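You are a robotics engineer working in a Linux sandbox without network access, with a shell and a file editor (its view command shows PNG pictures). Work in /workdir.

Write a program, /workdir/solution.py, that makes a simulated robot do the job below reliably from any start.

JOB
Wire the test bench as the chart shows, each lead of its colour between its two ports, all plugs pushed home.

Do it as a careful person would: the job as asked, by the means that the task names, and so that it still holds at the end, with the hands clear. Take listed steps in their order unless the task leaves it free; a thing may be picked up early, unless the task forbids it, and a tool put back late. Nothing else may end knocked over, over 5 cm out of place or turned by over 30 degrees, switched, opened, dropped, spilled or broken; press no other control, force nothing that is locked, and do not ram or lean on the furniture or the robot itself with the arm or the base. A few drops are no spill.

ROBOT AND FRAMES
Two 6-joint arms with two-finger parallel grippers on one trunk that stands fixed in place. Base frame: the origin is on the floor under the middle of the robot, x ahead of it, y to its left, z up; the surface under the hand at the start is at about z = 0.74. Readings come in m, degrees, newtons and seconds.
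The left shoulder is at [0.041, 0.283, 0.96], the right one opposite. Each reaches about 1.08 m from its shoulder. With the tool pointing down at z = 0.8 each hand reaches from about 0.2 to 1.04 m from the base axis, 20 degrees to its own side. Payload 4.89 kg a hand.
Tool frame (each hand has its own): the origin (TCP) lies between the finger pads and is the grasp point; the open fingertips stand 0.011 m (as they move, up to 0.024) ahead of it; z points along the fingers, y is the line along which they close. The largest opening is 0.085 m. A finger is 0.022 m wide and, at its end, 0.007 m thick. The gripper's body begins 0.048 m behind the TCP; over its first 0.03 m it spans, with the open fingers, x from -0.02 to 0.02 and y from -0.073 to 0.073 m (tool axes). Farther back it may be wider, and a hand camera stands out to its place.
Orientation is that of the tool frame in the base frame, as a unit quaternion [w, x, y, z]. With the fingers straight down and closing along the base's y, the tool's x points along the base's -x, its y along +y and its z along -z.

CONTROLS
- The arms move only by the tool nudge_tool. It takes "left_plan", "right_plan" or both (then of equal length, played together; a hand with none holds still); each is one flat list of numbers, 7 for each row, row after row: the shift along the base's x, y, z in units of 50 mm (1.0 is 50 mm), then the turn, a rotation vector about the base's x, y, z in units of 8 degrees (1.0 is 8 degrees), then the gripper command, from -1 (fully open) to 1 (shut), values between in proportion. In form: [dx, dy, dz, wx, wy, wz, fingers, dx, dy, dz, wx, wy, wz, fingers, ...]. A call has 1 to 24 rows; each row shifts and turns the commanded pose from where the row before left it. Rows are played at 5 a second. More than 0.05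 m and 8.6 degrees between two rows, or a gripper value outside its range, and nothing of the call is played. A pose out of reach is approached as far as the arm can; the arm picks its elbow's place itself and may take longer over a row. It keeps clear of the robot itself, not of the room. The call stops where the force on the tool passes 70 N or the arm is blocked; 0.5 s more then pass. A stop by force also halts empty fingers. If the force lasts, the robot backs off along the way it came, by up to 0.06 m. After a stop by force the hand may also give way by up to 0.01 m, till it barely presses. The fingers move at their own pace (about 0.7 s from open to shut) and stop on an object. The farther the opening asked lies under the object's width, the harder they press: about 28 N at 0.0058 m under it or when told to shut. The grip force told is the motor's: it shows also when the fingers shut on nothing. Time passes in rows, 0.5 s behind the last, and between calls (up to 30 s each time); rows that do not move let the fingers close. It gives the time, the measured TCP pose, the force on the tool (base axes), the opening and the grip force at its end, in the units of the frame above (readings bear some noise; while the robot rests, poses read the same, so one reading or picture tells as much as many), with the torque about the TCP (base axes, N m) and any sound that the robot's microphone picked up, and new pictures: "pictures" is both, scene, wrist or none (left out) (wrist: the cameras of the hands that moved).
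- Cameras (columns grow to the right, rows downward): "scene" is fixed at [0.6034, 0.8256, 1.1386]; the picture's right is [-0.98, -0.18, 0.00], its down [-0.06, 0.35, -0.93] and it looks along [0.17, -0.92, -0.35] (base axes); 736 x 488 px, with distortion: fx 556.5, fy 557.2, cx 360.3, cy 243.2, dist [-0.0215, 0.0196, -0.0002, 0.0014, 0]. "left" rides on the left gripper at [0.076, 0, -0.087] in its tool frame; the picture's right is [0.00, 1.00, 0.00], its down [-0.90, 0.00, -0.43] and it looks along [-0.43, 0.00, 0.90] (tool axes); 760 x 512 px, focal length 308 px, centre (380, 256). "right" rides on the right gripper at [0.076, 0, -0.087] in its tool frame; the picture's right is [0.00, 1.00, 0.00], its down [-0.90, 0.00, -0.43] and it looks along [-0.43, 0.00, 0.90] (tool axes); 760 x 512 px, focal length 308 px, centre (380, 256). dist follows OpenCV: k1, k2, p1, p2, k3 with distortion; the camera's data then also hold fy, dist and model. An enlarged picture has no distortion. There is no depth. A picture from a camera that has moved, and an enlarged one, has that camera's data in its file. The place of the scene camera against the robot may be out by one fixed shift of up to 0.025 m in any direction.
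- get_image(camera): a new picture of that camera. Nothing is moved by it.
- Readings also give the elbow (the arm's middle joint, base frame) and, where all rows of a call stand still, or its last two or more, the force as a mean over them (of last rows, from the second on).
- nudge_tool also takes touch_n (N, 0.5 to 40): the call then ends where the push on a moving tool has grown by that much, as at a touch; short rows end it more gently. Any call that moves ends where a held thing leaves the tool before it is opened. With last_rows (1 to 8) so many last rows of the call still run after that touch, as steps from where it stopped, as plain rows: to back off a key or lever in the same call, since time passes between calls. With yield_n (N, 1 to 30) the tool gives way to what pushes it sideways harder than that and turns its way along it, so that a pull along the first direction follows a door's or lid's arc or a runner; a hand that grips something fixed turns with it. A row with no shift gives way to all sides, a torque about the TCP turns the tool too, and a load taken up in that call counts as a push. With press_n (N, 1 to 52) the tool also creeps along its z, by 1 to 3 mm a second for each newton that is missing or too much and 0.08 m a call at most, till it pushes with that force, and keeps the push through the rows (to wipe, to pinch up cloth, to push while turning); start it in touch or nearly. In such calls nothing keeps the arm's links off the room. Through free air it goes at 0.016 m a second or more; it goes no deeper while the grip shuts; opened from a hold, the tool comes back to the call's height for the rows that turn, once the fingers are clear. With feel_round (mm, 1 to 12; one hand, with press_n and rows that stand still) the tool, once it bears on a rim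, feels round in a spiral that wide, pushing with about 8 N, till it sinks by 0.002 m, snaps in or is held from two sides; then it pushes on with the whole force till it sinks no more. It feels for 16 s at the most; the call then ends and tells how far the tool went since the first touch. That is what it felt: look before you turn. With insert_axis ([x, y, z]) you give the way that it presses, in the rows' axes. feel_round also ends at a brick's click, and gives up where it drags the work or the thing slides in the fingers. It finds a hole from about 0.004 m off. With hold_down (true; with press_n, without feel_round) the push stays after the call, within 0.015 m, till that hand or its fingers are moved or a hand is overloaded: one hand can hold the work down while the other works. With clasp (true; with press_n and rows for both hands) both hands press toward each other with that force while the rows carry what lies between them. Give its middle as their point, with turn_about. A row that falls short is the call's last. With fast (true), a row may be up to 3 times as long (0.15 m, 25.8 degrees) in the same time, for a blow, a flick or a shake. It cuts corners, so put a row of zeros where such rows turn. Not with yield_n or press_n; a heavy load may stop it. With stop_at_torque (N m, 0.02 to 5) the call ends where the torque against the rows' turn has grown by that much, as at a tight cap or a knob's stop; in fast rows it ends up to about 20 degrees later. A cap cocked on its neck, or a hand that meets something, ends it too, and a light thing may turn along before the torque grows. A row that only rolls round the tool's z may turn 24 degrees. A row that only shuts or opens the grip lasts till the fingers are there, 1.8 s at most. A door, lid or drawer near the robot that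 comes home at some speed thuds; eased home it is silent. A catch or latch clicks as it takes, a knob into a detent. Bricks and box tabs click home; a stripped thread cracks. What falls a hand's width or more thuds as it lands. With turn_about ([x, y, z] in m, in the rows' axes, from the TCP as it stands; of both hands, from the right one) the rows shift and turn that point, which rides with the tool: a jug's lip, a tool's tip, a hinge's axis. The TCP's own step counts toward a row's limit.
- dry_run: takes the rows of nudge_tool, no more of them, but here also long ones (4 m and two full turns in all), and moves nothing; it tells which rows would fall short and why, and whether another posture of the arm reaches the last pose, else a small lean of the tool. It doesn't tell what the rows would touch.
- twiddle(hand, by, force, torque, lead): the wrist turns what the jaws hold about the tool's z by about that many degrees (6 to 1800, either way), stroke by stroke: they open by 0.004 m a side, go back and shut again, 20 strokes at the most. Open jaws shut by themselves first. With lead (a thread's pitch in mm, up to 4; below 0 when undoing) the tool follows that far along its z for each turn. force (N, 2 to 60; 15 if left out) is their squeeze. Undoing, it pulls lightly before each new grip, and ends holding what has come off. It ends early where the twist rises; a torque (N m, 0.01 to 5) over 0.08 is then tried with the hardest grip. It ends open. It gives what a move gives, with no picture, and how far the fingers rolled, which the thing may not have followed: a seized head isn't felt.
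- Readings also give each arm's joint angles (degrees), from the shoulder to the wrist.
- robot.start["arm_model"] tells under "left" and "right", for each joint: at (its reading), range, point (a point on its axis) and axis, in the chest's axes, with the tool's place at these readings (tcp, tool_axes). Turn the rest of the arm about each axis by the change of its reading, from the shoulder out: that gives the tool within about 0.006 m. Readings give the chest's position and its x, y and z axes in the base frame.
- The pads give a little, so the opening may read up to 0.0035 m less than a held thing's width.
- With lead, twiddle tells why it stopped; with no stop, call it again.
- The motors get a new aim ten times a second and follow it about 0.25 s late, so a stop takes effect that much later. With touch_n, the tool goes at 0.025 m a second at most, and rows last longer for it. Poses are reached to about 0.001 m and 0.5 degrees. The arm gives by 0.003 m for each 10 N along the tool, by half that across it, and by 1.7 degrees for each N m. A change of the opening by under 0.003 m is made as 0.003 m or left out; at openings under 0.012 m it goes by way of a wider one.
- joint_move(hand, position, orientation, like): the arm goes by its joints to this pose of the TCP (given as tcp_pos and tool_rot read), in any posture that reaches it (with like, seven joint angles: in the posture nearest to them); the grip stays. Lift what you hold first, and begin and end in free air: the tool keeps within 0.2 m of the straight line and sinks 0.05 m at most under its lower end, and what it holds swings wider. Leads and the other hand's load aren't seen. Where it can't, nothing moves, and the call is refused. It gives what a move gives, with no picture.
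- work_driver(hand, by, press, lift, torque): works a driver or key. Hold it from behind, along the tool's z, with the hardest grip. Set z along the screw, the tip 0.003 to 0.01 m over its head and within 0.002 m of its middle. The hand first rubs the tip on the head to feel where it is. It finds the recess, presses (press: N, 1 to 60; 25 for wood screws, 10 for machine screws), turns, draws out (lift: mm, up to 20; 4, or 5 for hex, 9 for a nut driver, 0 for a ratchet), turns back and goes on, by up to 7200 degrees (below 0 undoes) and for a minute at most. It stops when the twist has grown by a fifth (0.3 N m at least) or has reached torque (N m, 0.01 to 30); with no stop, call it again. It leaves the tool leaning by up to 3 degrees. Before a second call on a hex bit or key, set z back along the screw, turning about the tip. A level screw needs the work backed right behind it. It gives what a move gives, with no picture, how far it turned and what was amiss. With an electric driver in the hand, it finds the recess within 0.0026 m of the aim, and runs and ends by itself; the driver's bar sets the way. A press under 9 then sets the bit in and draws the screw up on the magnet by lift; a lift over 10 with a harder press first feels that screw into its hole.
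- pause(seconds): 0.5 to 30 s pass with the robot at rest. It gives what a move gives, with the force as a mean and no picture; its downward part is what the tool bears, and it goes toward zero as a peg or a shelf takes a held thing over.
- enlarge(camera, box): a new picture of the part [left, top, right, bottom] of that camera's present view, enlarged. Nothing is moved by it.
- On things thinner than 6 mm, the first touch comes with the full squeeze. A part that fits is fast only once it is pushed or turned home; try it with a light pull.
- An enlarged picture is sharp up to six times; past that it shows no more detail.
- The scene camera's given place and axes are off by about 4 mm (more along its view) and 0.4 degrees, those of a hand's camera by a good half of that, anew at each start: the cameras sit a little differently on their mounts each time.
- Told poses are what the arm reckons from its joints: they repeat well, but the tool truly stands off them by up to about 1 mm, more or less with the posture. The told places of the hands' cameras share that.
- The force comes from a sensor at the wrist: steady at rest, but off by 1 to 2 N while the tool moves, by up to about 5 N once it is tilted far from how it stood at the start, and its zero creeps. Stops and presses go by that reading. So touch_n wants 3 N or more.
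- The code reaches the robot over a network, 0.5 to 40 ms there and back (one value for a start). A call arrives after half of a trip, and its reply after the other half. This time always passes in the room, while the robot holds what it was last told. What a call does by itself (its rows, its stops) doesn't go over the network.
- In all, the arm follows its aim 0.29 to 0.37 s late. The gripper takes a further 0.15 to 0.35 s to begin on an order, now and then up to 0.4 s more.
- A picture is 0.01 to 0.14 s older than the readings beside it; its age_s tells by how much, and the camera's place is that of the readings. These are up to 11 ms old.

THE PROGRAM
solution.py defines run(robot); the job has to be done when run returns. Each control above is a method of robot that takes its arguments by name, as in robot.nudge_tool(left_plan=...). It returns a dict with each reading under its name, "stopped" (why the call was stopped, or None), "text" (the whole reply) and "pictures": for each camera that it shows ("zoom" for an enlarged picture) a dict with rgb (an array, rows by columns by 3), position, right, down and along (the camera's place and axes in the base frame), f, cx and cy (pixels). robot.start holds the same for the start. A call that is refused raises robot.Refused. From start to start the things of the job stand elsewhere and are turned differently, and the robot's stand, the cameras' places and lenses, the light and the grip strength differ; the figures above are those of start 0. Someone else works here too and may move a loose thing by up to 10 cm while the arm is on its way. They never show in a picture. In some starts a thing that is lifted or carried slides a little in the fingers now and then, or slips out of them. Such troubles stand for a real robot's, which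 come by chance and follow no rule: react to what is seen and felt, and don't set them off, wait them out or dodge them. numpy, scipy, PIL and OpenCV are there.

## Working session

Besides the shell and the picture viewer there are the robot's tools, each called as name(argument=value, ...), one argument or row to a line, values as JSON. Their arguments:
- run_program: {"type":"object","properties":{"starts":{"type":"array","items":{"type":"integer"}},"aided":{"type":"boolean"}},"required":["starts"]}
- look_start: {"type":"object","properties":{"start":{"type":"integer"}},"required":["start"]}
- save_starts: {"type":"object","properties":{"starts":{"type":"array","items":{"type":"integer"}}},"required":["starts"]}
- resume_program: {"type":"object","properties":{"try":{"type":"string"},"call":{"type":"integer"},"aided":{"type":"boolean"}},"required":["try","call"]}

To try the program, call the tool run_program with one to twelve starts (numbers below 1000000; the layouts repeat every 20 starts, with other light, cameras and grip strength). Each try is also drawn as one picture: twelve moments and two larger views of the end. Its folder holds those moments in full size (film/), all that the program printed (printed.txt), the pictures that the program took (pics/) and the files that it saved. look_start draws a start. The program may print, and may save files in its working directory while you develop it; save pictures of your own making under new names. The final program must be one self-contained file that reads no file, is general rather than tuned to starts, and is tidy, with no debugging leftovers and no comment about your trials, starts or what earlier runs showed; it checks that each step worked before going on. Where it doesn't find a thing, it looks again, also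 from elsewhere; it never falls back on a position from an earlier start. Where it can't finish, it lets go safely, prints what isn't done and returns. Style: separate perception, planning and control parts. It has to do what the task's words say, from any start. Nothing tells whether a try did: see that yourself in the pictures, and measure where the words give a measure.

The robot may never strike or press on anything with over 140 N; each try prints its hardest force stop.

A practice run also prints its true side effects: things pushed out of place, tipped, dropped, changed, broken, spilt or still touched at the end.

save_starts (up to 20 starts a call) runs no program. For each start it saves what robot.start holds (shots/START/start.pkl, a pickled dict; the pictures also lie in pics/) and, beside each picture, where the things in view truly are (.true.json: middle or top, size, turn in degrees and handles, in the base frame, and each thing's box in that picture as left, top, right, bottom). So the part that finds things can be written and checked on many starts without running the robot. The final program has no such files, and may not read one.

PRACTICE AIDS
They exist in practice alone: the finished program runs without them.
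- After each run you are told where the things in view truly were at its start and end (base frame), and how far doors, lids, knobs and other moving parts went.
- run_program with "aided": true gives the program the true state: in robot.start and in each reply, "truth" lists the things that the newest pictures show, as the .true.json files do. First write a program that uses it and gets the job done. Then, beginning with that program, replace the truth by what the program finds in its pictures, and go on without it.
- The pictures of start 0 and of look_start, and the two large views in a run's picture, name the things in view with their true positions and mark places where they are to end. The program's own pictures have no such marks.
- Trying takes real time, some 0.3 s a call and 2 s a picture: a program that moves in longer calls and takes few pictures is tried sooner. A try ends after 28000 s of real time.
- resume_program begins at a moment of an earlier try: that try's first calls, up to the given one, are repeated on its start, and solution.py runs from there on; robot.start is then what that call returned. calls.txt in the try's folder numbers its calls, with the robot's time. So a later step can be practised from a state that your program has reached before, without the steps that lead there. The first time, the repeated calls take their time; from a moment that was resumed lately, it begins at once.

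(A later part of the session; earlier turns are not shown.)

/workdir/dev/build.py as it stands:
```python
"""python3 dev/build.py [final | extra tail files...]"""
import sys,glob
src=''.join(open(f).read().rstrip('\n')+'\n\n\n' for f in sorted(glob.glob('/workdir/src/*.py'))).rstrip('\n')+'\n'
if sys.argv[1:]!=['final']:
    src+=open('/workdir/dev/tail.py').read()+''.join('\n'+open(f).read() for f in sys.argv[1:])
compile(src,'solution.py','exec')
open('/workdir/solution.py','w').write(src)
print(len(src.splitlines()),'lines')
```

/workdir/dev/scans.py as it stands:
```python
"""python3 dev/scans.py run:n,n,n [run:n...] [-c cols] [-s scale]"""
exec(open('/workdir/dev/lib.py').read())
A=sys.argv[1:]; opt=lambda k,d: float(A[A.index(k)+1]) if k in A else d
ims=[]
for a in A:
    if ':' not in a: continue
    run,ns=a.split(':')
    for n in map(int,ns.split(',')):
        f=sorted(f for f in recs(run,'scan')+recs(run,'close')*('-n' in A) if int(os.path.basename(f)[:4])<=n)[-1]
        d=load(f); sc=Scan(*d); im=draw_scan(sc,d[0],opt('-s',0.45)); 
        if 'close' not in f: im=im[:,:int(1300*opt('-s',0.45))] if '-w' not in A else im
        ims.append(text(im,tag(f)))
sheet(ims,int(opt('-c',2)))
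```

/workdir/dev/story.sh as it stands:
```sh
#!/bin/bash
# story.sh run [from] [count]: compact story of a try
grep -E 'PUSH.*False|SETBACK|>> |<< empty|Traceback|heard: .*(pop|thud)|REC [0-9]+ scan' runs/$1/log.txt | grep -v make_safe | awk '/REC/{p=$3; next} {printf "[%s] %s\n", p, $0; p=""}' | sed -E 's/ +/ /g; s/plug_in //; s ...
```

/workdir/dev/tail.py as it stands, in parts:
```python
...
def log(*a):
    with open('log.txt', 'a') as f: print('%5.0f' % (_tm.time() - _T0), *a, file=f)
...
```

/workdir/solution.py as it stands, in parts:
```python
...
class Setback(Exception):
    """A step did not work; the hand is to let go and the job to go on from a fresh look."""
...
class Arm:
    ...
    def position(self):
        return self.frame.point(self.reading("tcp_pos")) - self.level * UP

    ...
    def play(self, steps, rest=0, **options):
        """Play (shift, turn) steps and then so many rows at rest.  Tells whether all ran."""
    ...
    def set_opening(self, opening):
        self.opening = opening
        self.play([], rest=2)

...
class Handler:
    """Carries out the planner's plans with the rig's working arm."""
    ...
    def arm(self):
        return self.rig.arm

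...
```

View /tmp/a.png

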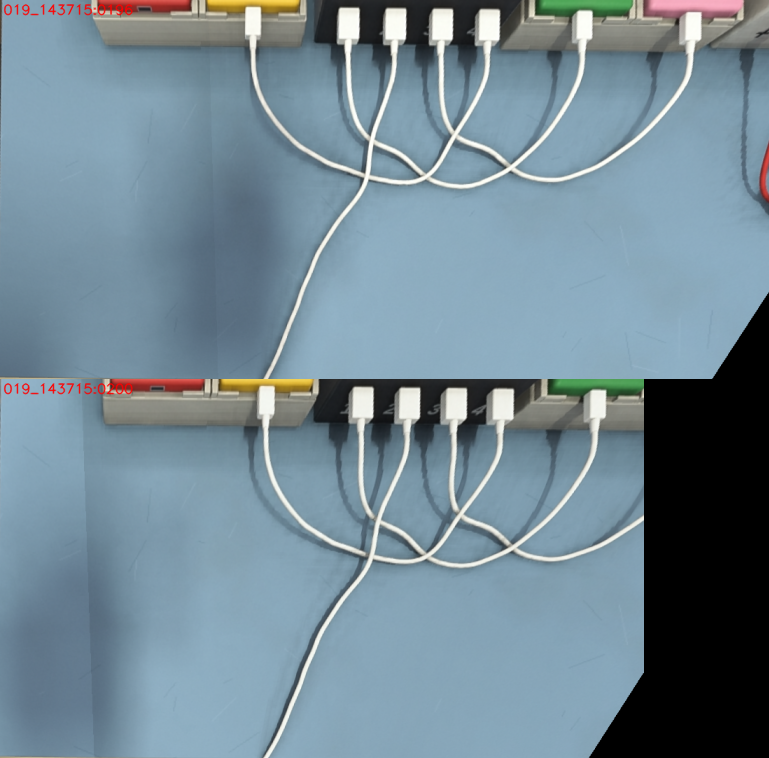

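```bash
cd /workdir && sed -n '448,474p' runs/019_start143715/log.txt | cut -c1-170; ls runs/019_start143715 runs/019_start143715/film | tr '\n' ' '; python3 dev/scans.py 019_start143715:184 -c 1 -s 0.7
```

```text
 1079 >> plug_in left white wide (0.658,0.353,90) -> hub port 2 roll 0 landing [0.702 0.309 0.   ]
 1082    mv l t767 16 [0.6585 0.3838 0.1265] 90.2 19.8 0.1 F [ 0.4 -0.7 -0.2] gap 0.0241  
 1083 REC 188 scan whiW(0.657,0.353,91|0.97|0.00)
 1084    mv l t769 5 [0.6572 0.3435 0.0392] 91.1 19.9 -0.2 F [ 0.4 -1.  -0.1] gap 0.0241  
 1085    mv l t771 10 [0.6573 0.3431 0.0266] 91.1 19.9 -0.2 F [ 0.6 -0.5  1. ] gap 0.0241 {'touch_n': 4.0} stopped in row 9 (left hand): the force on the tool changed by 
 1086    mv l t772 1 [0.6572 0.3431 0.0276] 91.1 20.0 -0.3 F [ 0.6 -0.7  0.2] gap 0.0241  
 1086 << touch_down True level -0.1 felt [-0.1]
 1087    mv l t774 0 [0.6572 0.3431 0.0276] 91.1 20.0 -0.3 F [ 0.7 -0.5  0.1] gap 0.016  
 1101    mv l t784 36 [0.7286 0.2339 0.3713] -70.5 19.9 0.1 F [-0.3 -0.5 -0.8] gap 0.016  
 1111    mv l t791 26 [0.785  0.0745 0.0624] 0.1 20.0 0.4 F [ 0.6 -0.9  0.8] gap 0.016  
 1114 REC 190 measure_hold front [-12.9025   0.2557  31.192 ] tilt 29.0 prot 5.0 share 0.61 1.9s
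 1117 REC 192 locate_port (array([0.9066, 0.0744, 0.04  ]), 0.9364885153259658) 0.1s
 1121    mv l t795 5 [0.8506 0.0743 0.0606] -0.1 29.3 -0.2 F [-0.6 -0.2  1.2] gap 0.016  
 1121 REC 194 locate_port (array([0.907 , 0.0745, 0.04  ]), 0.9171446799550509) 0.0s
 1123    mv l t796 1 [0.863  0.0744 0.0609] -0.1 29.2 -0.2 F [-0.9 -0.5  1.3] gap 0.016  
 1125    mv l t797 1 [0.8663 0.074  0.0609] -0.0 29.3 -0.3 F [-0.7 -0.3  1.5] gap 0.016  
 1131    mv l t802 19 [0.8825 0.0743 0.0606] -0.1 28.7 -0.2 F [-1.1  0.2  1. ] gap 0.016 {'touch_n': 21.0} stopped in row 19 (left hand): the force on the tool changed by
 1131 PUSH left wide True from [-5.2 -0.3  0.1] to [10.8 -0.1 -0.6] port [0.907  0.0745 0.04  ] tilt 29 prot 5.0
 1133    mv l t803 0 [0.883  0.0737 0.0608] -0.1 29.2 -0.2 F [-0.2 -0.1  1.7] gap 0.0207  
 1134    mv l t804 1 [0.8799 0.074  0.0591] -0.1 29.2 -0.2 F [ 0.2 -0.5  1.9] gap 0.0207  
 1135    mv l t806 0 [0.8799 0.0743 0.0591] -0.1 29.2 -0.2 F [-0.3  1.   1.6] gap 0.016  
 1137    mv l t808 12 [0.8801 0.0741 0.0595] -0.1 28.6 0.1 F [-0.9  1.   2.2] gap 0.016 {'touch_n': 21.0} stopped in row 7 (left hand): the force on the tool changed by a
 1137 AGAIN left wide False from [-5.2 -0.3  0.1] to [ 8.3 -0.1 -1.8] port [0.907  0.0745 0.04  ] tilt 29 prot 5.0
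 1139    mv l t810 0 [0.8808 0.0746 0.0588] -0.0 29.2 -0.3 F [-0.1 -0.2  1.5] gap 0.0235  
 1140    mv l t811 3 [0.8514 0.0744 0.1114] -0.0 29.2 -0.3 F [0.2 0.2 1.3] gap 0.0235  
 1142    mv l t814 7 [0.7232 0.192  0.3209] -0.2 6.0 0.1 F [ 0.4 -0.7 -0.4] gap 0.0851  
 1144 REC 196 scan 
runs/019_start143715: calls.txt film film.png log.txt pics printed.txt rec solution.py  runs/019_start143715/film: 00_0s.png 01_38s.png 02_83s.png 03_108s.png 04_152s.png 05_213s.png 06_296s.png 07_424s.png 08_590s.png 09_695s.png 10_814s.png 11_927s.png 
```

View /tmp/a.png

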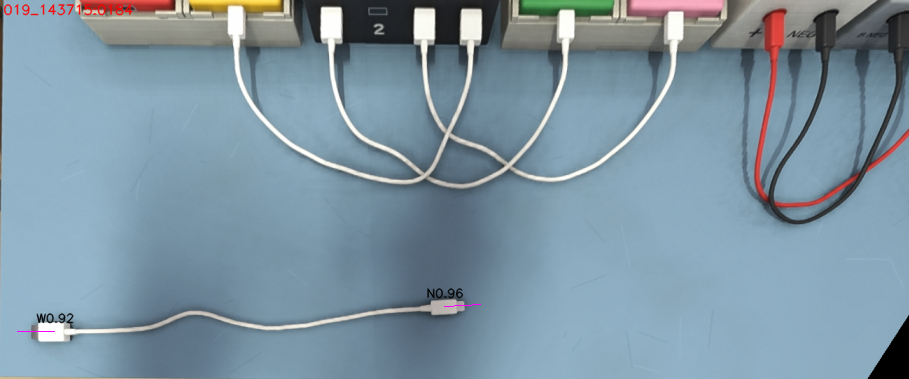

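```bash
cd /workdir && grep -lE 'left the tool|slipped' runs/*/log.txt; grep -hE 'SETBACK' runs/01[0-9]*/log.txt | sed -E 's/^ *[0-9]+ //' | cut -c1-70 | sort | uniq -c | sort -rn | head -14; grep -E 'no longer lies|turned in the fingers' runs/01[0-9]*/log.txt | cut -c1-100; cat > /tmp/mv.py <<'EOF'
# plugs that changed place between two scans of the same area although not handled
import re,glob,numpy as np
for f in sorted(glob.glob('/workdir/runs/01[349]_*/log.txt')):
    last=None; handled=[]
    for l in open(f):
        m=re.search(r'>> (plug_in|clear|rake) \w+ (\w+)',l)
        if m: handled.append(m.group(2)[:3])
        if re.search(r'REC \d+ scan',l):
            P=[(c,float(x),float(y),float(a)) for c,x,y,a in re.findall(r'(\w{4})\(([-\d.]+),([-\d.]+),([-\d.]+)\|',l)]
            if len(P)<3: continue
            if last:
                for c in ('red','bla','yel','blu'):
                    if c in handled: continue
                    a=[p for p in last if p[0][:3]==c]; b=[p for p in P if p[0][:3]==c]
                    if len(a)==2==len(b):
                        d=[min(np.hypot(p[1]-q[1],p[2]-q[2]) for q in a) for p in b]
                        if max(d)>0.02: print(f.split('/')[-2],l[:14],c,np.round(d,3),handled)
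            last=P; handled=[]
EOF
python3 /tmp/mv.py
```

```text
runs/010_start0/log.txt
runs/012_start1/log.txt
    123 !! SETBACK no plug was found that can be taken
     39 !! SETBACK no lead was found that can be taken
     31 !! SETBACK the fingers did not get a proper hold
     25 !! SETBACK plug_in the plug did not go in
     21 !! SETBACK finish_lead the plug did not go in
      9 !! SETBACK the lead no longer lies where it was seen
      8 !! SETBACK the fingers came down on something
      4 !! SETBACK start_lead the plug did not go in
      3 !! SETBACK something lies in the fingers' way
      2 !! SETBACK the plug no longer lies where it was seen
      2 !! SETBACK the plug does not show clearly in the fingers
      1 !! SETBACK the plug did not stay in its port
      1 !! SETBACK the lead slipped out of the fingers
      1 !! SETBACK the chart could not be read
runs/011_start14/log.txt:  746 !! SETBACK the lead no longer lies where it was seen
runs/011_start14/log.txt:  746 SAY going on from a fresh look: the lead no longer lies where it was 
runs/011_start14/log.txt:  755 !! SETBACK the lead no longer lies where it was seen
runs/011_start14/log.txt:  755 SAY going on from a fresh look: the lead no longer lies where it was 
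runs/011_start14/log.txt:  766 !! SETBACK the lead no longer lies where it was seen
runs/011_start14/log.txt:  766 SAY going on from a fresh look: the lead no longer lies where it was 
runs/011_start14/log.txt:  777 !! SETBACK the lead no longer lies where it was seen
runs/011_start14/log.txt:  777 SAY going on from a fresh look: the lead no longer lies where it was 
runs/011_start14/log.txt:  787 !! SETBACK the lead no longer lies where it was seen
runs/011_start14/log.txt:  787 SAY going on from a fresh look: the lead no longer lies where it was 
runs/011_start14/log.txt:  798 !! SETBACK the lead no longer lies where it was seen
runs/011_start14/log.txt:  798 SAY going on from a fresh look: the lead no longer lies where it was 
runs/011_start14/log.txt:  806 !! SETBACK the lead no longer lies where it was seen
runs/011_start14/log.txt:  806 SAY going on from a fresh look: the lead no longer lies where it was 
runs/011_start14/log.txt:  817 !! SETBACK the lead no longer lies where it was seen
runs/011_start14/log.txt:  817 SAY going on from a fresh look: the lead no longer lies where it was 
runs/011_start14/log.txt:  829 !! SETBACK the lead no longer lies where it was seen
runs/011_start14/log.txt:  829 SAY going on from a fresh look: the lead no longer lies where it was 
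runs/014_start2/log.txt: 1681 !! SETBACK the plug no longer lies where it was seen
runs/014_start2/log.txt: 1681 SAY Setback: the plug no longer lies where it was seen.
runs/014_start2/log.txt: 1695 !! SETBACK the plug no longer lies where it was seen
runs/014_start2/log.txt: 1695 SAY Setback: the plug no longer lies where it was seen.
013_start1    72 REC 12 s blu [0.001 0.03 ] ['yel']
014_start11   105 REC 16 s blu [0.004 0.03 ] ['yel']
019_start143715   163 REC 20 s red [0.08  0.056] ['blu']
019_start143715   163 REC 20 s yel [0.12  0.096] ['blu']
019_start143715   317 REC 44 s red [0.025 0.029] ['yel']
019_start265512   302 REC 44 s yel [0.028 0.026] ['bla']
```

```bash
cd /workdir && dev/story.sh 019_start143715 1 5; python3 dev/scans.py 019_start143715:12,20 -c 2 -s 0.6
```

```text
[] 0 >> survey 
[8] 61 >> right blue test (0.851,-0.131,89) -> the right blue socket roll -20 landing [ 0.7392 -0.2691 0. ]
[20] 163 >> right blue test (0.741,-0.269,98) -> the left blue socket
[32] 228 >> right yellow test (0.839,-0.449,-20) -> the right yellow socket roll -12 landing [ 0.7869 -0.2108 0. ]
[44] 317 >> right yellow test (0.727,-0.259,92) -> the left yellow socket
```

View /tmp/a.png

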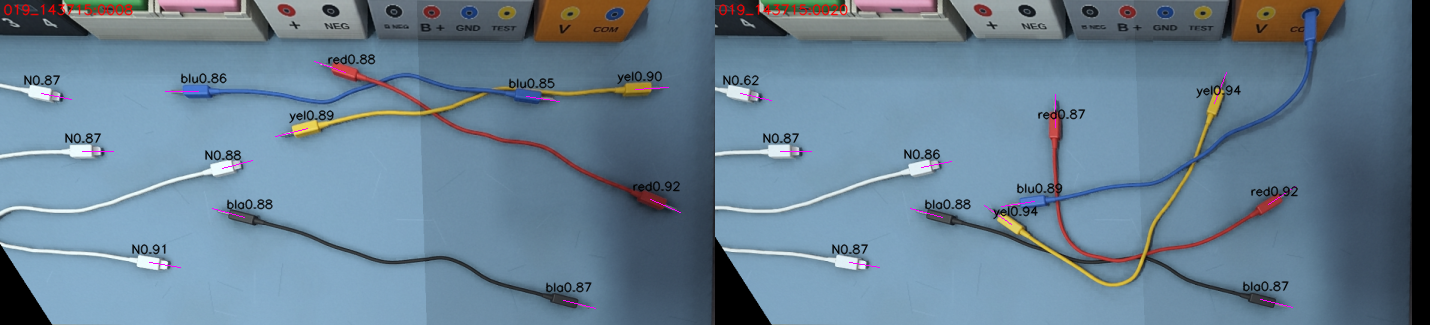

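```bash
cd /workdir && cat > /tmp/mv.py <<'EOF'
import re,glob,numpy as np
for f in sorted(glob.glob('/workdir/runs/01[349]_*/log.txt')):
    last=None; act=None; out=[]
    for l in open(f):
        m=re.search(r'>> (plug_in|clear) \w+ white (\w+) \(([-\d.]+),([-\d.]+)',l)
        if m and (m.group(1)=='clear' or m.group(2)=='wide'): act=(m.group(1),float(m.group(3)),float(m.group(4)),last)
        if re.search(r'REC \d+ scan',l):
            P=[(c,float(x),float(y),float(a)) for c,x,y,a,s in re.findall(r'(whi\w)\(([-\d.]+),([-\d.]+),([-\d.]+)\|([\d.]+)',l) if float(s)>0.7]
            n=int(re.search(r'REC (\d+)',l).group(1))
            if act and act[3] and 'seen' not in act: act=act+('seen',); continue
            if act and act[3]:
                gone=[p for p in act[3][1] if not any(np.hypot(p[1]-q[1],p[2]-q[2])<0.025 for q in P)]
                if len(gone)>2: out.append('%s %d>%d gone %d minx %.3f'%(act[0],act[3][0],n,len(gone)-2,min([q[1] for q in P]+[9])))
            act=None; last=(n,P)
    print(f.split('/')[-2],out[:4])
EOF
python3 /tmp/mv.py
```

```text
013_start0 ['clear 104>110 gone 1 minx 0.662', 'plug_in 164>176 gone 1 minx 0.657']
013_start1 []
013_start14 ['plug_in 162>174 gone 1 minx 0.657']
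013_start8 ['plug_in 116>128 gone 1 minx 0.654']
014_start11 []
014_start13 []
014_start17 ['plug_in 156>168 gone 1 minx 0.651']
014_start18 ['plug_in 116>128 gone 1 minx 0.665']
014_start2 ['plug_in 104>116 gone 1 minx 0.648', 'plug_in 230>242 gone 2 minx 0.656']
014_start3 ['plug_in 126>138 gone 2 minx 0.706']
014_start5 ['plug_in 120>132 gone 2 minx 0.668', 'plug_in 144>156 gone 1 minx 0.662']
014_start9 []
019_start143715 ['plug_in 112>124 gone 1 minx 0.678']
019_start265512 ['clear 104>110 gone 1 minx 0.668']
019_start356719 ['plug_in 140>152 gone 1 minx 0.662', 'plug_in 164>176 gone 1 minx 0.661']
019_start412907 ['plug_in 130>142 gone 1 minx 0.674']
019_start58206 []
019_start731204 []
019_start870016 ['clear 114>120 gone 1 minx 0.647']
019_start990010 []
```

```bash
cd /workdir && cat > dev/x_inject.py <<'EOF'
import random
_n=int(_os.getcwd().split('start')[-1]); _rng=random.Random(_n); _left=[3 if _n>=900000 else 0]
_carry=Handler.carry
def _carry2(self, paths):
    if _left[0] and _rng.random()<0.25:
        _left[0]-=1; k=_rng.randrange(len(paths))
        _carry(self, paths[:k])
        steps=self.arm.steps(paths[k],0.03); n=_rng.randint(1,len(steps))
        self.arm.play(steps[:n]); log('>> INJECT',k,n,len(steps), self.arm.position.round(3))
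        self.arm.set_opening(self.arm.gap+0.008); self.arm.set_opening(0.0)
        raise Setback('slipped (injected)')
    _carry(self,paths)
Handler.carry=_carry2
EOF
python3 dev/build.py dev/x_inject.py && tail -3 solution.py && rm -rf /tmp/src_020 && cp -r src /tmp/src_020
```

```text
2077 lines
        raise Setback('slipped (injected)')
    _carry(self,paths)
Handler.carry=_carry2
```

run_program(
  starts=[58206,102,77702,305,900004,900009,900011,900018],
)

```text
start 58206: the program ran to its end; ended at 352 s after 192 calls; force stops 0; side effects: none; picture: runs/022_start58206/film.png
truly, at the start (base frame, m): white charging lead middle [0.687, 0.134, 0.742]; wide plug middle [0.68, 0.301, 0.744], turned 2.0 degrees; narrow plug middle [0.694, -0.03, 0.743], turned -178.0 degrees; white charging lead middle [0.78, 0.027, 0.742]; wide plug middle [0.754, 0.192, 0.744], turned 9.0 degrees; narrow plug middle [0.805, -0.136, 0.743], turned -171.0 degrees; white charging lead middle [0.78, 0.193, 0.743]; wide plug middle [0.723, 0.35, 0.744], turned 20.0 degrees; narrow plug middle [0.837, 0.039, 0.744], turned -160.0 degrees; white charging lead middle [0.824, 0.148, 0.742]; wide plug middle [0.835, 0.314, 0.744], turned -4.0 degrees; narrow plug middle [0.813, -0.017, 0.743], turned 176.0 degrees; red test lead middle [0.812, -0.432, 0.744]; red test plug middle [0.87, -0.275, 0.744], turned -12.0 degrees; red test plug middle [0.751, -0.587, 0.744], turned 162.0 degrees; black test lead middle [0.718, -0.372, 0.743]
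truly, at the end (base frame, m): white charging lead middle [0.687, 0.134, 0.742]; wide plug middle [0.68, 0.301, 0.744], turned 2.0 degrees; narrow plug middle [0.694, -0.03, 0.743], turned -178.0 degrees; white charging lead middle [0.78, 0.027, 0.742]; wide plug middle [0.754, 0.192, 0.744], turned 9.0 degrees; narrow plug middle [0.805, -0.136, 0.743], turned -171.0 degrees; white charging lead middle [0.78, 0.193, 0.743]; wide plug middle [0.723, 0.35, 0.744], turned 20.0 degrees; narrow plug middle [0.837, 0.039, 0.744], turned -160.0 degrees; white charging lead middle [0.824, 0.148, 0.742]; wide plug middle [0.835, 0.314, 0.744], turned -4.0 degrees; narrow plug middle [0.813, -0.017, 0.743], turned 176.0 degrees; red test lead middle [0.768, -0.413, 0.743]; red test plug middle [0.861, -0.285, 0.744], turned -51.0 degrees; red test plug middle [0.75, -0.574, 0.744], turned -172.0 degrees; black test lead middle [0.807, -0.287, 0.761]
  return sample(layer, (points[..., 1::-1] - self.low[::-1]) / self.step, outside)
  File "solution.py", line 310, in sample
    values = cv2.remap(image, sheet.reshape(-1, 1024, 2), None, cv2.INTER_LINEAR,
                       borderValue=(outside,) * 4)
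cv2.error: OpenCV(4.12.0) /io/opencv/modules/imgproc/src/imgwarp.cpp:1703: error: (-215:Assertion failed) !_map1.empty() in function 'remap'


-1 setbacks; []

start 102: the program ran to its end; ended at 994 s after 546 calls; force stops 0; side effects: none; picture: runs/022_start102/film.png
truly, at the start (base frame, m): white charging lead middle [0.68, 0.163, 0.743]; wide plug middle [0.651, 0.327, 0.744], turned 10.0 degrees; narrow plug middle [0.709, 0.001, 0.744], turned -170.0 degrees; white charging lead middle [0.702, 0.043, 0.742]; wide plug middle [0.74, 0.205, 0.744], turned -13.0 degrees; narrow plug middle [0.664, -0.117, 0.743], turned 167.0 degrees; white charging lead middle [0.796, 0.174, 0.743]; wide plug middle [0.814, 0.34, 0.744], turned -6.0 degrees; narrow plug middle [0.78, 0.01, 0.744], turned 174.0 degrees; white charging lead middle [0.772, 0.062, 0.743]; wide plug middle [0.766, 0.225, 0.745], turned 13.0 degrees; narrow plug middle [0.747, -0.1, 0.743], turned 170.0 degrees; red test lead middle [0.672, -0.361, 0.743]; red test plug middle [0.68, -0.193, 0.744], turned -3.0 degrees; red test plug middle [0.665, -0.528, 0.744], turned 177.0 degrees; black test lead middle [0.72, -0.329, 0.743]
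truly, at the end (base frame, m): white charging lead middle [0.821, 0.022, 0.761]; wide plug middle [0.893, 0.119, 0.78], turned -90.0 degrees; narrow plug middle [0.893, -0.063, 0.78], turned -90.0 degrees; white charging lead middle [0.821, 0.099, 0.766]; wide plug middle [0.893, 0.011, 0.78], turned -90.0 degrees; narrow plug middle [0.892, 0.192, 0.786], turned -90.0 degrees; white charging lead middle [0.823, -0.052, 0.759]; wide plug middle [0.893, 0.047, 0.78], turned -90.0 degrees; narrow plug middle [0.893, -0.147, 0.78], turned -90.0 degrees; white charging lead middle [0.822, 0.174, 0.763]; wide plug middle [0.893, 0.083, 0.78], turned -90.0 degrees; narrow plug middle [0.893, 0.277, 0.78], turned -90.0 degrees; red test lead middle [0.807, -0.287, 0.767]; red test plug middle [0.894, -0.225, 0.78], turned -90.0 degrees; red test plug middle [0.894, -0.356, 0.78], turned -90.0 degrees; black test lead middle [0.808, -0.296, 0.763]
3 setbacks; ['All eight leads are wired as the chart shows.']

start 77702: the program ran to its end; ended at 845 s after 457 calls; force stops 0; side effects: none; picture: runs/022_start77702/film.png
truly, at the start (base frame, m): white charging lead middle [0.68, 0.163, 0.743]; wide plug middle [0.651, 0.327, 0.744], turned 10.0 degrees; narrow plug middle [0.709, 0.001, 0.744], turned -170.0 degrees; white charging lead middle [0.702, 0.043, 0.742]; wide plug middle [0.74, 0.205, 0.744], turned -13.0 degrees; narrow plug middle [0.664, -0.117, 0.743], turned 167.0 degrees; white charging lead middle [0.796, 0.174, 0.743]; wide plug middle [0.814, 0.34, 0.744], turned -6.0 degrees; narrow plug middle [0.78, 0.01, 0.744], turned 174.0 degrees; white charging lead middle [0.772, 0.062, 0.743]; wide plug middle [0.766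, 0.225, 0.745], turned 13.0 degrees; narrow plug middle [0.747, -0.1, 0.743], turned 170.0 degrees; red test lead middle [0.672, -0.361, 0.743]; red test plug middle [0.68, -0.193, 0.744], turned -3.0 degrees; red test plug middle [0.665, -0.528, 0.744], turned 177.0 degrees; black test lead middle [0.72, -0.329, 0.743]
truly, at the end (base frame, m): white charging lead middle [0.82, 0.098, 0.76]; wide plug middle [0.893, 0.011, 0.78], turned -90.0 degrees; narrow plug middle [0.893, 0.193, 0.78], turned -90.0 degrees; white charging lead middle [0.823, 0.176, 0.76]; wide plug middle [0.893, 0.083, 0.78], turned -90.0 degrees; narrow plug middle [0.893, 0.277, 0.78], turned -90.0 degrees; white charging lead middle [0.823, -0.051, 0.759]; wide plug middle [0.893, 0.047, 0.78], turned -90.0 degrees; narrow plug middle [0.893, -0.146, 0.78], turned -90.0 degrees; white charging lead middle [0.82, 0.025, 0.761]; wide plug middle [0.893, 0.119, 0.78], turned -90.0 degrees; narrow plug middle [0.893, -0.062, 0.78], turned -90.0 degrees; red test lead middle [0.809, -0.284, 0.762]; red test plug middle [0.894, -0.225, 0.78], turned -90.0 degrees; red test plug middle [0.894, -0.356, 0.78], turned -90.0 degrees; black test lead middle [0.809, -0.291, 0.761]
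2 setbacks; ['All eight leads are wired as the chart shows.']

start 305: the program ran to its end; ended at 972 s after 555 calls; force stops 0; side effects: none; picture: runs/022_start305/film.png
truly, at the start (base frame, m): white charging lead middle [0.672, 0.216, 0.742]; wide plug middle [0.668, 0.383, 0.744], turned 1.0 degrees; narrow plug middle [0.676, 0.051, 0.743], turned -179.0 degrees; white charging lead middle [0.753, 0.08, 0.744]; wide plug middle [0.752, 0.247, 0.745], turned 3.0 degrees; narrow plug middle [0.754, -0.084, 0.743], turned -178.0 degrees; white charging lead middle [0.774, 0.15, 0.744]; wide plug middle [0.781, 0.316, 0.744], turned -2.0 degrees; narrow plug middle [0.786, -0.013, 0.744], turned -169.0 degrees; white charging lead middle [0.856, 0.209, 0.742]; wide plug middle [0.841, 0.375, 0.744], turned 5.0 degrees; narrow plug middle [0.871, 0.045, 0.743], turned -175.0 degrees; red test lead middle [0.667, -0.188, 0.743]; red test plug middle [0.667, -0.021, 0.744], turned 0.0 degrees; red test plug middle [0.671, -0.356, 0.744], turned -179.0 degrees; black test lead middle [0.706, -0.296, 0.743]
truly, at the end (base frame, m): white charging lead middle [0.821, 0.225, 0.763]; wide plug middle [0.893, 0.133, 0.78], turned -90.0 degrees; narrow plug middle [0.893, 0.327, 0.78], turned -90.0 degrees; white charging lead middle [0.82, 0.005, 0.765]; wide plug middle [0.893, 0.097, 0.78], turned 90.0 degrees; narrow plug middle [0.893, -0.097, 0.78], turned 90.0 degrees; white charging lead middle [0.821, 0.146, 0.76]; wide plug middle [0.893, 0.061, 0.78], turned -90.0 degrees; narrow plug middle [0.893, 0.243, 0.78], turned -90.0 degrees; white charging lead middle [0.819, 0.076, 0.76]; wide plug middle [0.893, 0.169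, 0.78], turned -90.0 degrees; narrow plug middle [0.893, -0.013, 0.78], turned -90.0 degrees; red test lead middle [0.811, -0.236, 0.759]; red test plug middle [0.894, -0.306, 0.78], turned -90.0 degrees; red test plug middle [0.894, -0.175, 0.78], turned -90.0 degrees; black test lead middle [0.807, -0.233, 0.762]
36 setbacks; ['Not done: the blue lead from the left blue socket to the right blue socket.']

start 900004: the program ran to its end; ended at 940 s after 578 calls; force stops 0; side effects: tb blue lead a on the floor; tb blue lead b on the floor; picture: runs/022_start900004/film.png
truly, at the start (base frame, m): white charging lead middle [0.675, 0.21, 0.742]; wide plug middle [0.671, 0.376, 0.744], turned 3.0 degrees; narrow plug middle [0.657, 0.046, 0.743], turned 166.0 degrees; white charging lead middle [0.711, 0.112, 0.742]; wide plug middle [0.732, 0.278, 0.744], turned -8.0 degrees; narrow plug middle [0.685, -0.051, 0.743], turned 170.0 degrees; white charging lead middle [0.744, 0.13, 0.742]; wide plug middle [0.769, 0.295, 0.744], turned -9.0 degrees; narrow plug middle [0.719, -0.033, 0.743], turned 171.0 degrees; white charging lead middle [0.808, 0.209, 0.742]; wide plug middle [0.82, 0.376, 0.744], turned -4.0 degrees; narrow plug middle [0.797, 0.045, 0.743], turned 176.0 degrees; red test lead middle [0.646, -0.247, 0.743]; red test plug middle [0.653, -0.08, 0.744], turned -2.0 degrees; red test plug middle [0.639, -0.415, 0.744], turned 178.0 degrees; black test lead middle [0.735, -0.271, 0.743]
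truly, at the end (base frame, m): white charging lead middle [0.821, 0.225, 0.763]; wide plug middle [0.893, 0.133, 0.78], turned -90.0 degrees; narrow plug middle [0.893, 0.326, 0.78], turned -90.0 degrees; white charging lead middle [0.82, 0.147, 0.76]; wide plug middle [0.893, 0.061, 0.78], turned -90.0 degrees; narrow plug middle [0.893, 0.243, 0.78], turned -90.0 degrees; white charging lead middle [0.819, 0.075, 0.76]; wide plug middle [0.893, 0.169, 0.78], turned -90.0 degrees; narrow plug middle [0.893, -0.013, 0.78], turned -90.0 degrees; white charging lead middle [0.823, -0.001, 0.76]; wide plug middle [0.893, 0.097, 0.78], turned -90.0 degrees; narrow plug middle [0.893, -0.097, 0.78], turned -90.0 degrees; red test lead middle [0.808, -0.233, 0.766]; red test plug middle [0.894, -0.175, 0.78], turned -90.0 degrees; red test plug middle [0.895, -0.306, 0.78], turned -90.0 degrees; black test lead middle [0.806, -0.237, 0.761]
39 setbacks; ['Not done: the blue lead from the left blue socket to the right blue socket.']

start 900009: the program ran to its end; ended at 906 s after 504 calls; force stops 0; side effects: none; picture: runs/022_start900009/film.png
truly, at the start (base frame, m): white charging lead middle [0.683, 0.116, 0.742]; wide plug middle [0.664, 0.281, 0.744], turned 7.0 degrees; narrow plug middle [0.702, -0.048, 0.743], turned -173.0 degrees; white charging lead middle [0.745, 0.139, 0.742]; wide plug middle [0.74, 0.306, 0.744], turned 2.0 degrees; narrow plug middle [0.75, -0.026, 0.743], turned -178.0 degrees; white charging lead middle [0.809, 0.051, 0.742]; wide plug middle [0.801, 0.217, 0.744], turned 3.0 degrees; narrow plug middle [0.817, -0.114, 0.743], turned -177.0 degrees; white charging lead middle [0.843, 0.11, 0.742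]; wide plug middle [0.854, 0.277, 0.744], turned -4.0 degrees; narrow plug middle [0.832, -0.054, 0.743], turned 176.0 degrees; red test lead middle [0.674, -0.288, 0.743]; red test plug middle [0.665, -0.121, 0.744], turned 3.0 degrees; red test plug middle [0.683, -0.455, 0.744], turned -177.0 degrees; black test lead middle [0.727, -0.343, 0.743]
truly, at the end (base frame, m): white charging lead middle [0.819, 0.097, 0.762]; wide plug middle [0.893, 0.011, 0.78], turned -90.0 degrees; narrow plug middle [0.893, 0.193, 0.78], turned -90.0 degrees; white charging lead middle [0.82, -0.051, 0.764]; wide plug middle [0.893, 0.047, 0.78], turned -90.0 degrees; narrow plug middle [0.893, -0.147, 0.78], turned -90.0 degrees; white charging lead middle [0.819, 0.025, 0.759]; wide plug middle [0.893, 0.119, 0.78], turned -90.0 degrees; narrow plug middle [0.893, -0.063, 0.78], turned -90.0 degrees; white charging lead middle [0.821, 0.175, 0.764]; wide plug middle [0.893, 0.083, 0.78], turned -90.0 degrees; narrow plug middle [0.893, 0.277, 0.78], turned -90.0 degrees; red test lead middle [0.81, -0.286, 0.76]; red test plug middle [0.894, -0.225, 0.78], turned -90.0 degrees; red test plug middle [0.894, -0.356, 0.78], turned -90.0 degrees; black test lead middle [0.805, -0.285, 0.761]
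3 setbacks; ['All eight leads are wired as the chart shows.']

start 900011: the program ran to its end; ended at 361 s after 194 calls; force stops 0; side effects: none; picture: runs/022_start900011/film.png
truly, at the start (base frame, m): white charging lead middle [0.684, 0.157, 0.742]; wide plug middle [0.677, 0.324, 0.744], turned 2.0 degrees; narrow plug middle [0.69, -0.007, 0.743], turned -178.0 degrees; white charging lead middle [0.716, 0.076, 0.742]; wide plug middle [0.744, 0.24, 0.744], turned -10.0 degrees; narrow plug middle [0.687, -0.087, 0.743], turned 170.0 degrees; white charging lead middle [0.823, 0.055, 0.742]; wide plug middle [0.851, 0.218, 0.744], turned -9.0 degrees; narrow plug middle [0.784, -0.105, 0.743], turned 167.0 degrees; white charging lead middle [0.815, 0.12, 0.744]; wide plug middle [0.801, 0.287, 0.744], turned 1.0 degrees; narrow plug middle [0.822, -0.045, 0.744], turned 175.0 degrees; red test lead middle [0.665, -0.331, 0.743]; red test plug middle [0.645, -0.165, 0.744], turned 7.0 degrees; red test plug middle [0.685, -0.498, 0.744], turned -173.0 degrees; black test lead middle [0.73, -0.359, 0.743]
truly, at the end (base frame, m): white charging lead middle [0.684, 0.157, 0.742]; wide plug middle [0.677, 0.324, 0.744], turned 2.0 degrees; narrow plug middle [0.69, -0.007, 0.743], turned -178.0 degrees; white charging lead middle [0.716, 0.076, 0.742]; wide plug middle [0.744, 0.24, 0.744], turned -10.0 degrees; narrow plug middle [0.687, -0.087, 0.743], turned 170.0 degrees; white charging lead middle [0.823, 0.055, 0.742]; wide plug middle [0.851, 0.218, 0.744], turned -9.0 degrees; narrow plug middle [0.784, -0.105, 0.743], turned 167.0 degrees; white charging lead middle [0.815, 0.12, 0.744]; wide plug middle [0.801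, 0.287, 0.744], turned 1.0 degrees; narrow plug middle [0.822, -0.045, 0.744], turned 175.0 degrees; red test lead middle [0.665, -0.331, 0.743]; red test plug middle [0.645, -0.165, 0.744], turned 7.0 degrees; red test plug middle [0.685, -0.498, 0.744], turned -173.0 degrees; black test lead middle [0.725, -0.358, 0.743]
  return sample(layer, (points[..., 1::-1] - self.low[::-1]) / self.step, outside)
  File "solution.py", line 310, in sample
    values = cv2.remap(image, sheet.reshape(-1, 1024, 2), None, cv2.INTER_LINEAR,
                       borderValue=(outside,) * 4)
cv2.error: OpenCV(4.12.0) /io/opencv/modules/imgproc/src/imgwarp.cpp:1703: error: (-215:Assertion failed) !_map1.empty() in function 'remap'


4 setbacks; ['Setback: slipped (injected).']

start 900018: the program ran to its end; ended at 991 s after 525 calls; force stops 0; side effects: none; picture: runs/022_start900018/film.png
truly, at the start (base frame, m): white charging lead middle [0.738, 0.126, 0.743]; wide plug middle [0.726, 0.292, 0.744], turned 8.0 degrees; narrow plug middle [0.749, -0.038, 0.743], turned -173.0 degrees; white charging lead middle [0.808, 0.139, 0.742]; wide plug middle [0.766, 0.3, 0.744], turned 6.0 degrees; narrow plug middle [0.866, -0.015, 0.743], turned -163.0 degrees; white charging lead middle [0.747, 0.059, 0.742]; wide plug middle [0.704, 0.22, 0.744], turned 18.0 degrees; narrow plug middle [0.785, -0.101, 0.743], turned -167.0 degrees; white charging lead middle [0.826, 0.143, 0.744]; wide plug middle [0.828, 0.308, 0.744], turned 2.0 degrees; narrow plug middle [0.82, -0.021, 0.743], turned -178.0 degrees; red test lead middle [0.697, -0.43, 0.744]; red test plug middle [0.711, -0.264, 0.746], turned -10.0 degrees; red test plug middle [0.698, -0.597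, 0.744], turned -178.0 degrees; black test lead middle [0.693, -0.358, 0.744]
truly, at the end (base frame, m): white charging lead middle [0.82, 0.048, 0.76]; wide plug middle [0.893, -0.039, 0.78], turned -90.0 degrees; narrow plug middle [0.893, 0.143, 0.78], turned -90.0 degrees; white charging lead middle [0.823, 0.126, 0.76]; wide plug middle [0.893, 0.033, 0.78], turned -90.0 degrees; narrow plug middle [0.893, 0.227, 0.78], turned -90.0 degrees; white charging lead middle [0.823, -0.101, 0.76]; wide plug middle [0.893, -0.003, 0.78], turned -90.0 degrees; narrow plug middle [0.893, -0.197, 0.78], turned -90.0 degrees; white charging lead middle [0.819, -0.023, 0.762]; wide plug middle [0.893, 0.069, 0.78], turned -90.0 degrees; narrow plug middle [0.893, -0.113, 0.78], turned -90.0 degrees; red test lead middle [0.81, -0.337, 0.763]; red test plug middle [0.894, -0.406, 0.78], turned -90.0 degrees; red test plug middle [0.894, -0.275, 0.78], turned -91.0 degrees; black test lead middle [0.808, -0.334, 0.76]
3 setbacks; ['All eight leads are wired as the chart shows.']
```

```bash
cd /workdir && for s in 58206 900011; do grep -A22 Traceback runs/022_start$s/log.txt | grep -E 'line' | tail -5 | head -3; done; for s in 58206 305 900004 900011; do echo == $s; dev/story.sh 022_start$s 2 16; done
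```

```text
  File "solution.py", line 1934, in wire
  File "solution.py", line 1924, in attempt
  File "solution.py", line 1917, in step
  File "solution.py", line 1934, in wire
  File "solution.py", line 1924, in attempt
  File "solution.py", line 1917, in step
== 58206
[8] 70 >> right black test (0.726,-0.207,86) -> the right black socket landing [ 0.6985 -0.0859 0. ]
[20] 158 >> right black test (0.701,-0.093,149) -> the left black socket
[32] 225 >> rake right yellow test (0.868,-0.176,80) from [ 0.8768 -0.1972 0.0263] to [ 0.826 -0.1972 0.0263]
[36] 248 >> right yellow test (0.823,-0.168,76) -> the right yellow socket roll -12 landing [ 0.6985 -0.2449 0. ]
[48] 328 >> right yellow test (0.686,-0.256,113) -> the left yellow socket
[60] 390 >> right blue test (0.835,-0.470,-62) -> the right blue socket roll -20 landing [ 0.8137 -0.2346 0. ]
[72] 479 >> right blue test (0.785,-0.243,97) -> the left blue socket
[84] 548 Traceback (most recent call last):
== 305
[8] 70 >> right yellow test (0.709,-0.425,-88) -> the right yellow socket roll -12 landing [ 0.764 -0.1667 0. ]
[20] 158 >> right yellow test (0.795,-0.240,42) -> the left yellow socket
[32] 212 >> right red test (0.670,-0.357,-90) -> the left red socket landing [ 0.6978 -0.417 0. ]
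[44] 297 >> right red test (0.714,-0.420,-112) -> the right red socket
[56] 361 >> right black test (0.673,-0.142,95) -> the right black socket landing [ 0.697 -0.0448 0. ]
[68] 440 >> right black test (0.685,-0.053,118) -> the left black socket
[80] 505 !! no plug was found that can be taken
   x12
[128] 611 >> clear left wide (0.845,0.372,94) -> [0.7326 0.1255] yaw 80
[134] 669 >> left wide (0.784,0.310,86) -> hub port 4 landing [0.7224 0.3021 0. ]
[146] 801 >> left narrow (0.719,0.297,106) -> the yellow phone
[158] 891 >> left wide (0.724,0.128,88) -> hub port 1 landing [ 0.7694 -0.1095 0. ]
[170] 949 >> right narrow (0.781,-0.073,-65) -> the green phone
[182] 1002 >> left wide (0.719,0.236,49) -> hub port 3 landing [ 0.7227 -0.1589 0. ]
[194] 1058 >> right narrow (0.740,-0.139,-89) -> the pink phone
[206] 1108 >> left wide (0.672,0.380,91) -> hub port 2 landing [0.7018 0.36 0. ]
== 900004
[8] 69 >> right yellow test (0.788,-0.432,-88) -> the right yellow socket roll -12 landing [ 0.6992 -0.1975 0. ]
[20] 152 >> right yellow test (0.699,-0.195,131) -> the left yellow socket
[32] 216 >> right blue test (0.833,-0.346,-96) -> the right blue socket roll -20 landing [ 0.7897 -0.1934 0. ]
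[36] 241 >> INJECT 0 9 17 [ 0.806 -0.277 0.248]
[] 245 !! slipped (injected)
[38] 253 >> right blue test (0.857,-0.059,74) -> the right blue socket roll -20 landing [ 0.7658 -0.2014 0. ]
[42] 283 >> INJECT 0 25 37 [ 0.772 -0.212 0.387]
[] 286 mv r t188 0 [ 0.772 -0.2118 0.3871] 1.1 20.3 0.2 F [-0.2 -1.1 0.5] gap 0.018 heard: thud
[] 289 !! slipped (injected)
[44] 296 >> right blue test (0.697,-0.222,51) -> the right blue socket roll -20 landing [ 0.8143 -0.1875 0. ]
[48] 315 >> INJECT 0 16 34 [ 0.709 -0.254 0.397]
[] 318 mv r t212 0 [ 0.7091 -0.2539 0.3966] 36.0 19.9 0.2 F [-0.7 -1.5 -0.3] gap 0.018 heard: thud
[] 321 mv r t214 0 [ 0.7091 -0.2539 0.3966] 36.0 19.9 0.2 F [-0.7 -1.5 -0.3] gap 0.0 heard: thud, thud, thud
[] 321 !! slipped (injected)
[50] 327 >> right black test (0.726,-0.436,-94) -> the right black socket landing [ 0.7663 -0.0036 0. ]
[62] 403 >> right black test (0.772,-0.027,76) -> the left black socket
== 900011
[8] 72 >> rake right blue test (0.874,-0.188,80) from [ 0.8807 -0.2144 0.0263] to [ 0.8267 -0.2144 0.0263]
[12] 104 >> rake right yellow test (0.892,-0.262,86) from [ 0.88 -0.3705 0.0263] to [ 0.7986 -0.3705 0.0263]
[16] 138 >> right yellow test (0.863,-0.285,44) -> the right yellow socket roll -12 landing [ 0.7008 -0.2472 0. ]
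[28] 228 >> right yellow test (0.709,-0.254,100) -> the left yellow socket
[40] 294 >> right blue test (0.796,-0.197,52) -> the right blue socket roll -20 landing [ 0.8159 -0.2372 0. ]
[44] 325 >> INJECT 0 34 34 [ 0.81 -0.281 0.372]
[] 328 mv r t203 0 [ 0.8103 -0.2809 0.3717] -97.2 20.4 -0.2 F [-0.2 -0.3 0.2] gap 0.0181 heard: thud
[] 331 !! slipped (injected)
[46] 341 >> right blue test (0.793,-0.163,-120) -> the right blue socket roll -20 landing [ 0.7673 -0.2511 0. ]
[50] 376 >> INJECT 1 13 31 [ 0.779 -0.494 0.17 ]
[] 379 mv r t238 0 [ 0.7792 -0.4937 0.1694] -87.3 19.9 0.2 F [ 0.1 -0.3 0.6] gap 0.0189 heard: thud
[] 380 !! slipped (injected)
[52] 388 >> right blue test (0.762,-0.258,59) -> the right blue socket roll -20 landing [ 0.8159 -0.2372 0. ]
[64] 478 >> right blue test (0.763,-0.288,77) -> the left blue socket
[68] 491 !! the fingers did not get a proper hold
[70] 498 >> right blue test (0.760,-0.288,76) -> the left blue socket
```

```bash
cd /workdir && grep -A30 Traceback runs/022_start58206/log.txt | grep -E 'line' | tail -6; python3 dev/scans.py 022_start58206:84 022_start305:8,20,80 022_start900004:38,44 -c 2 -s 0.6
```

```text
  File "solution.py", line 1917, in step
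  File "solution.py", line 1880, in start_lead
  File "solution.py", line 2031, in _ts2
  File "solution.py", line 1353, in toward_start
  File "solution.py", line 1333, in raking
  File "solution.py", line 785, in taken_share
```

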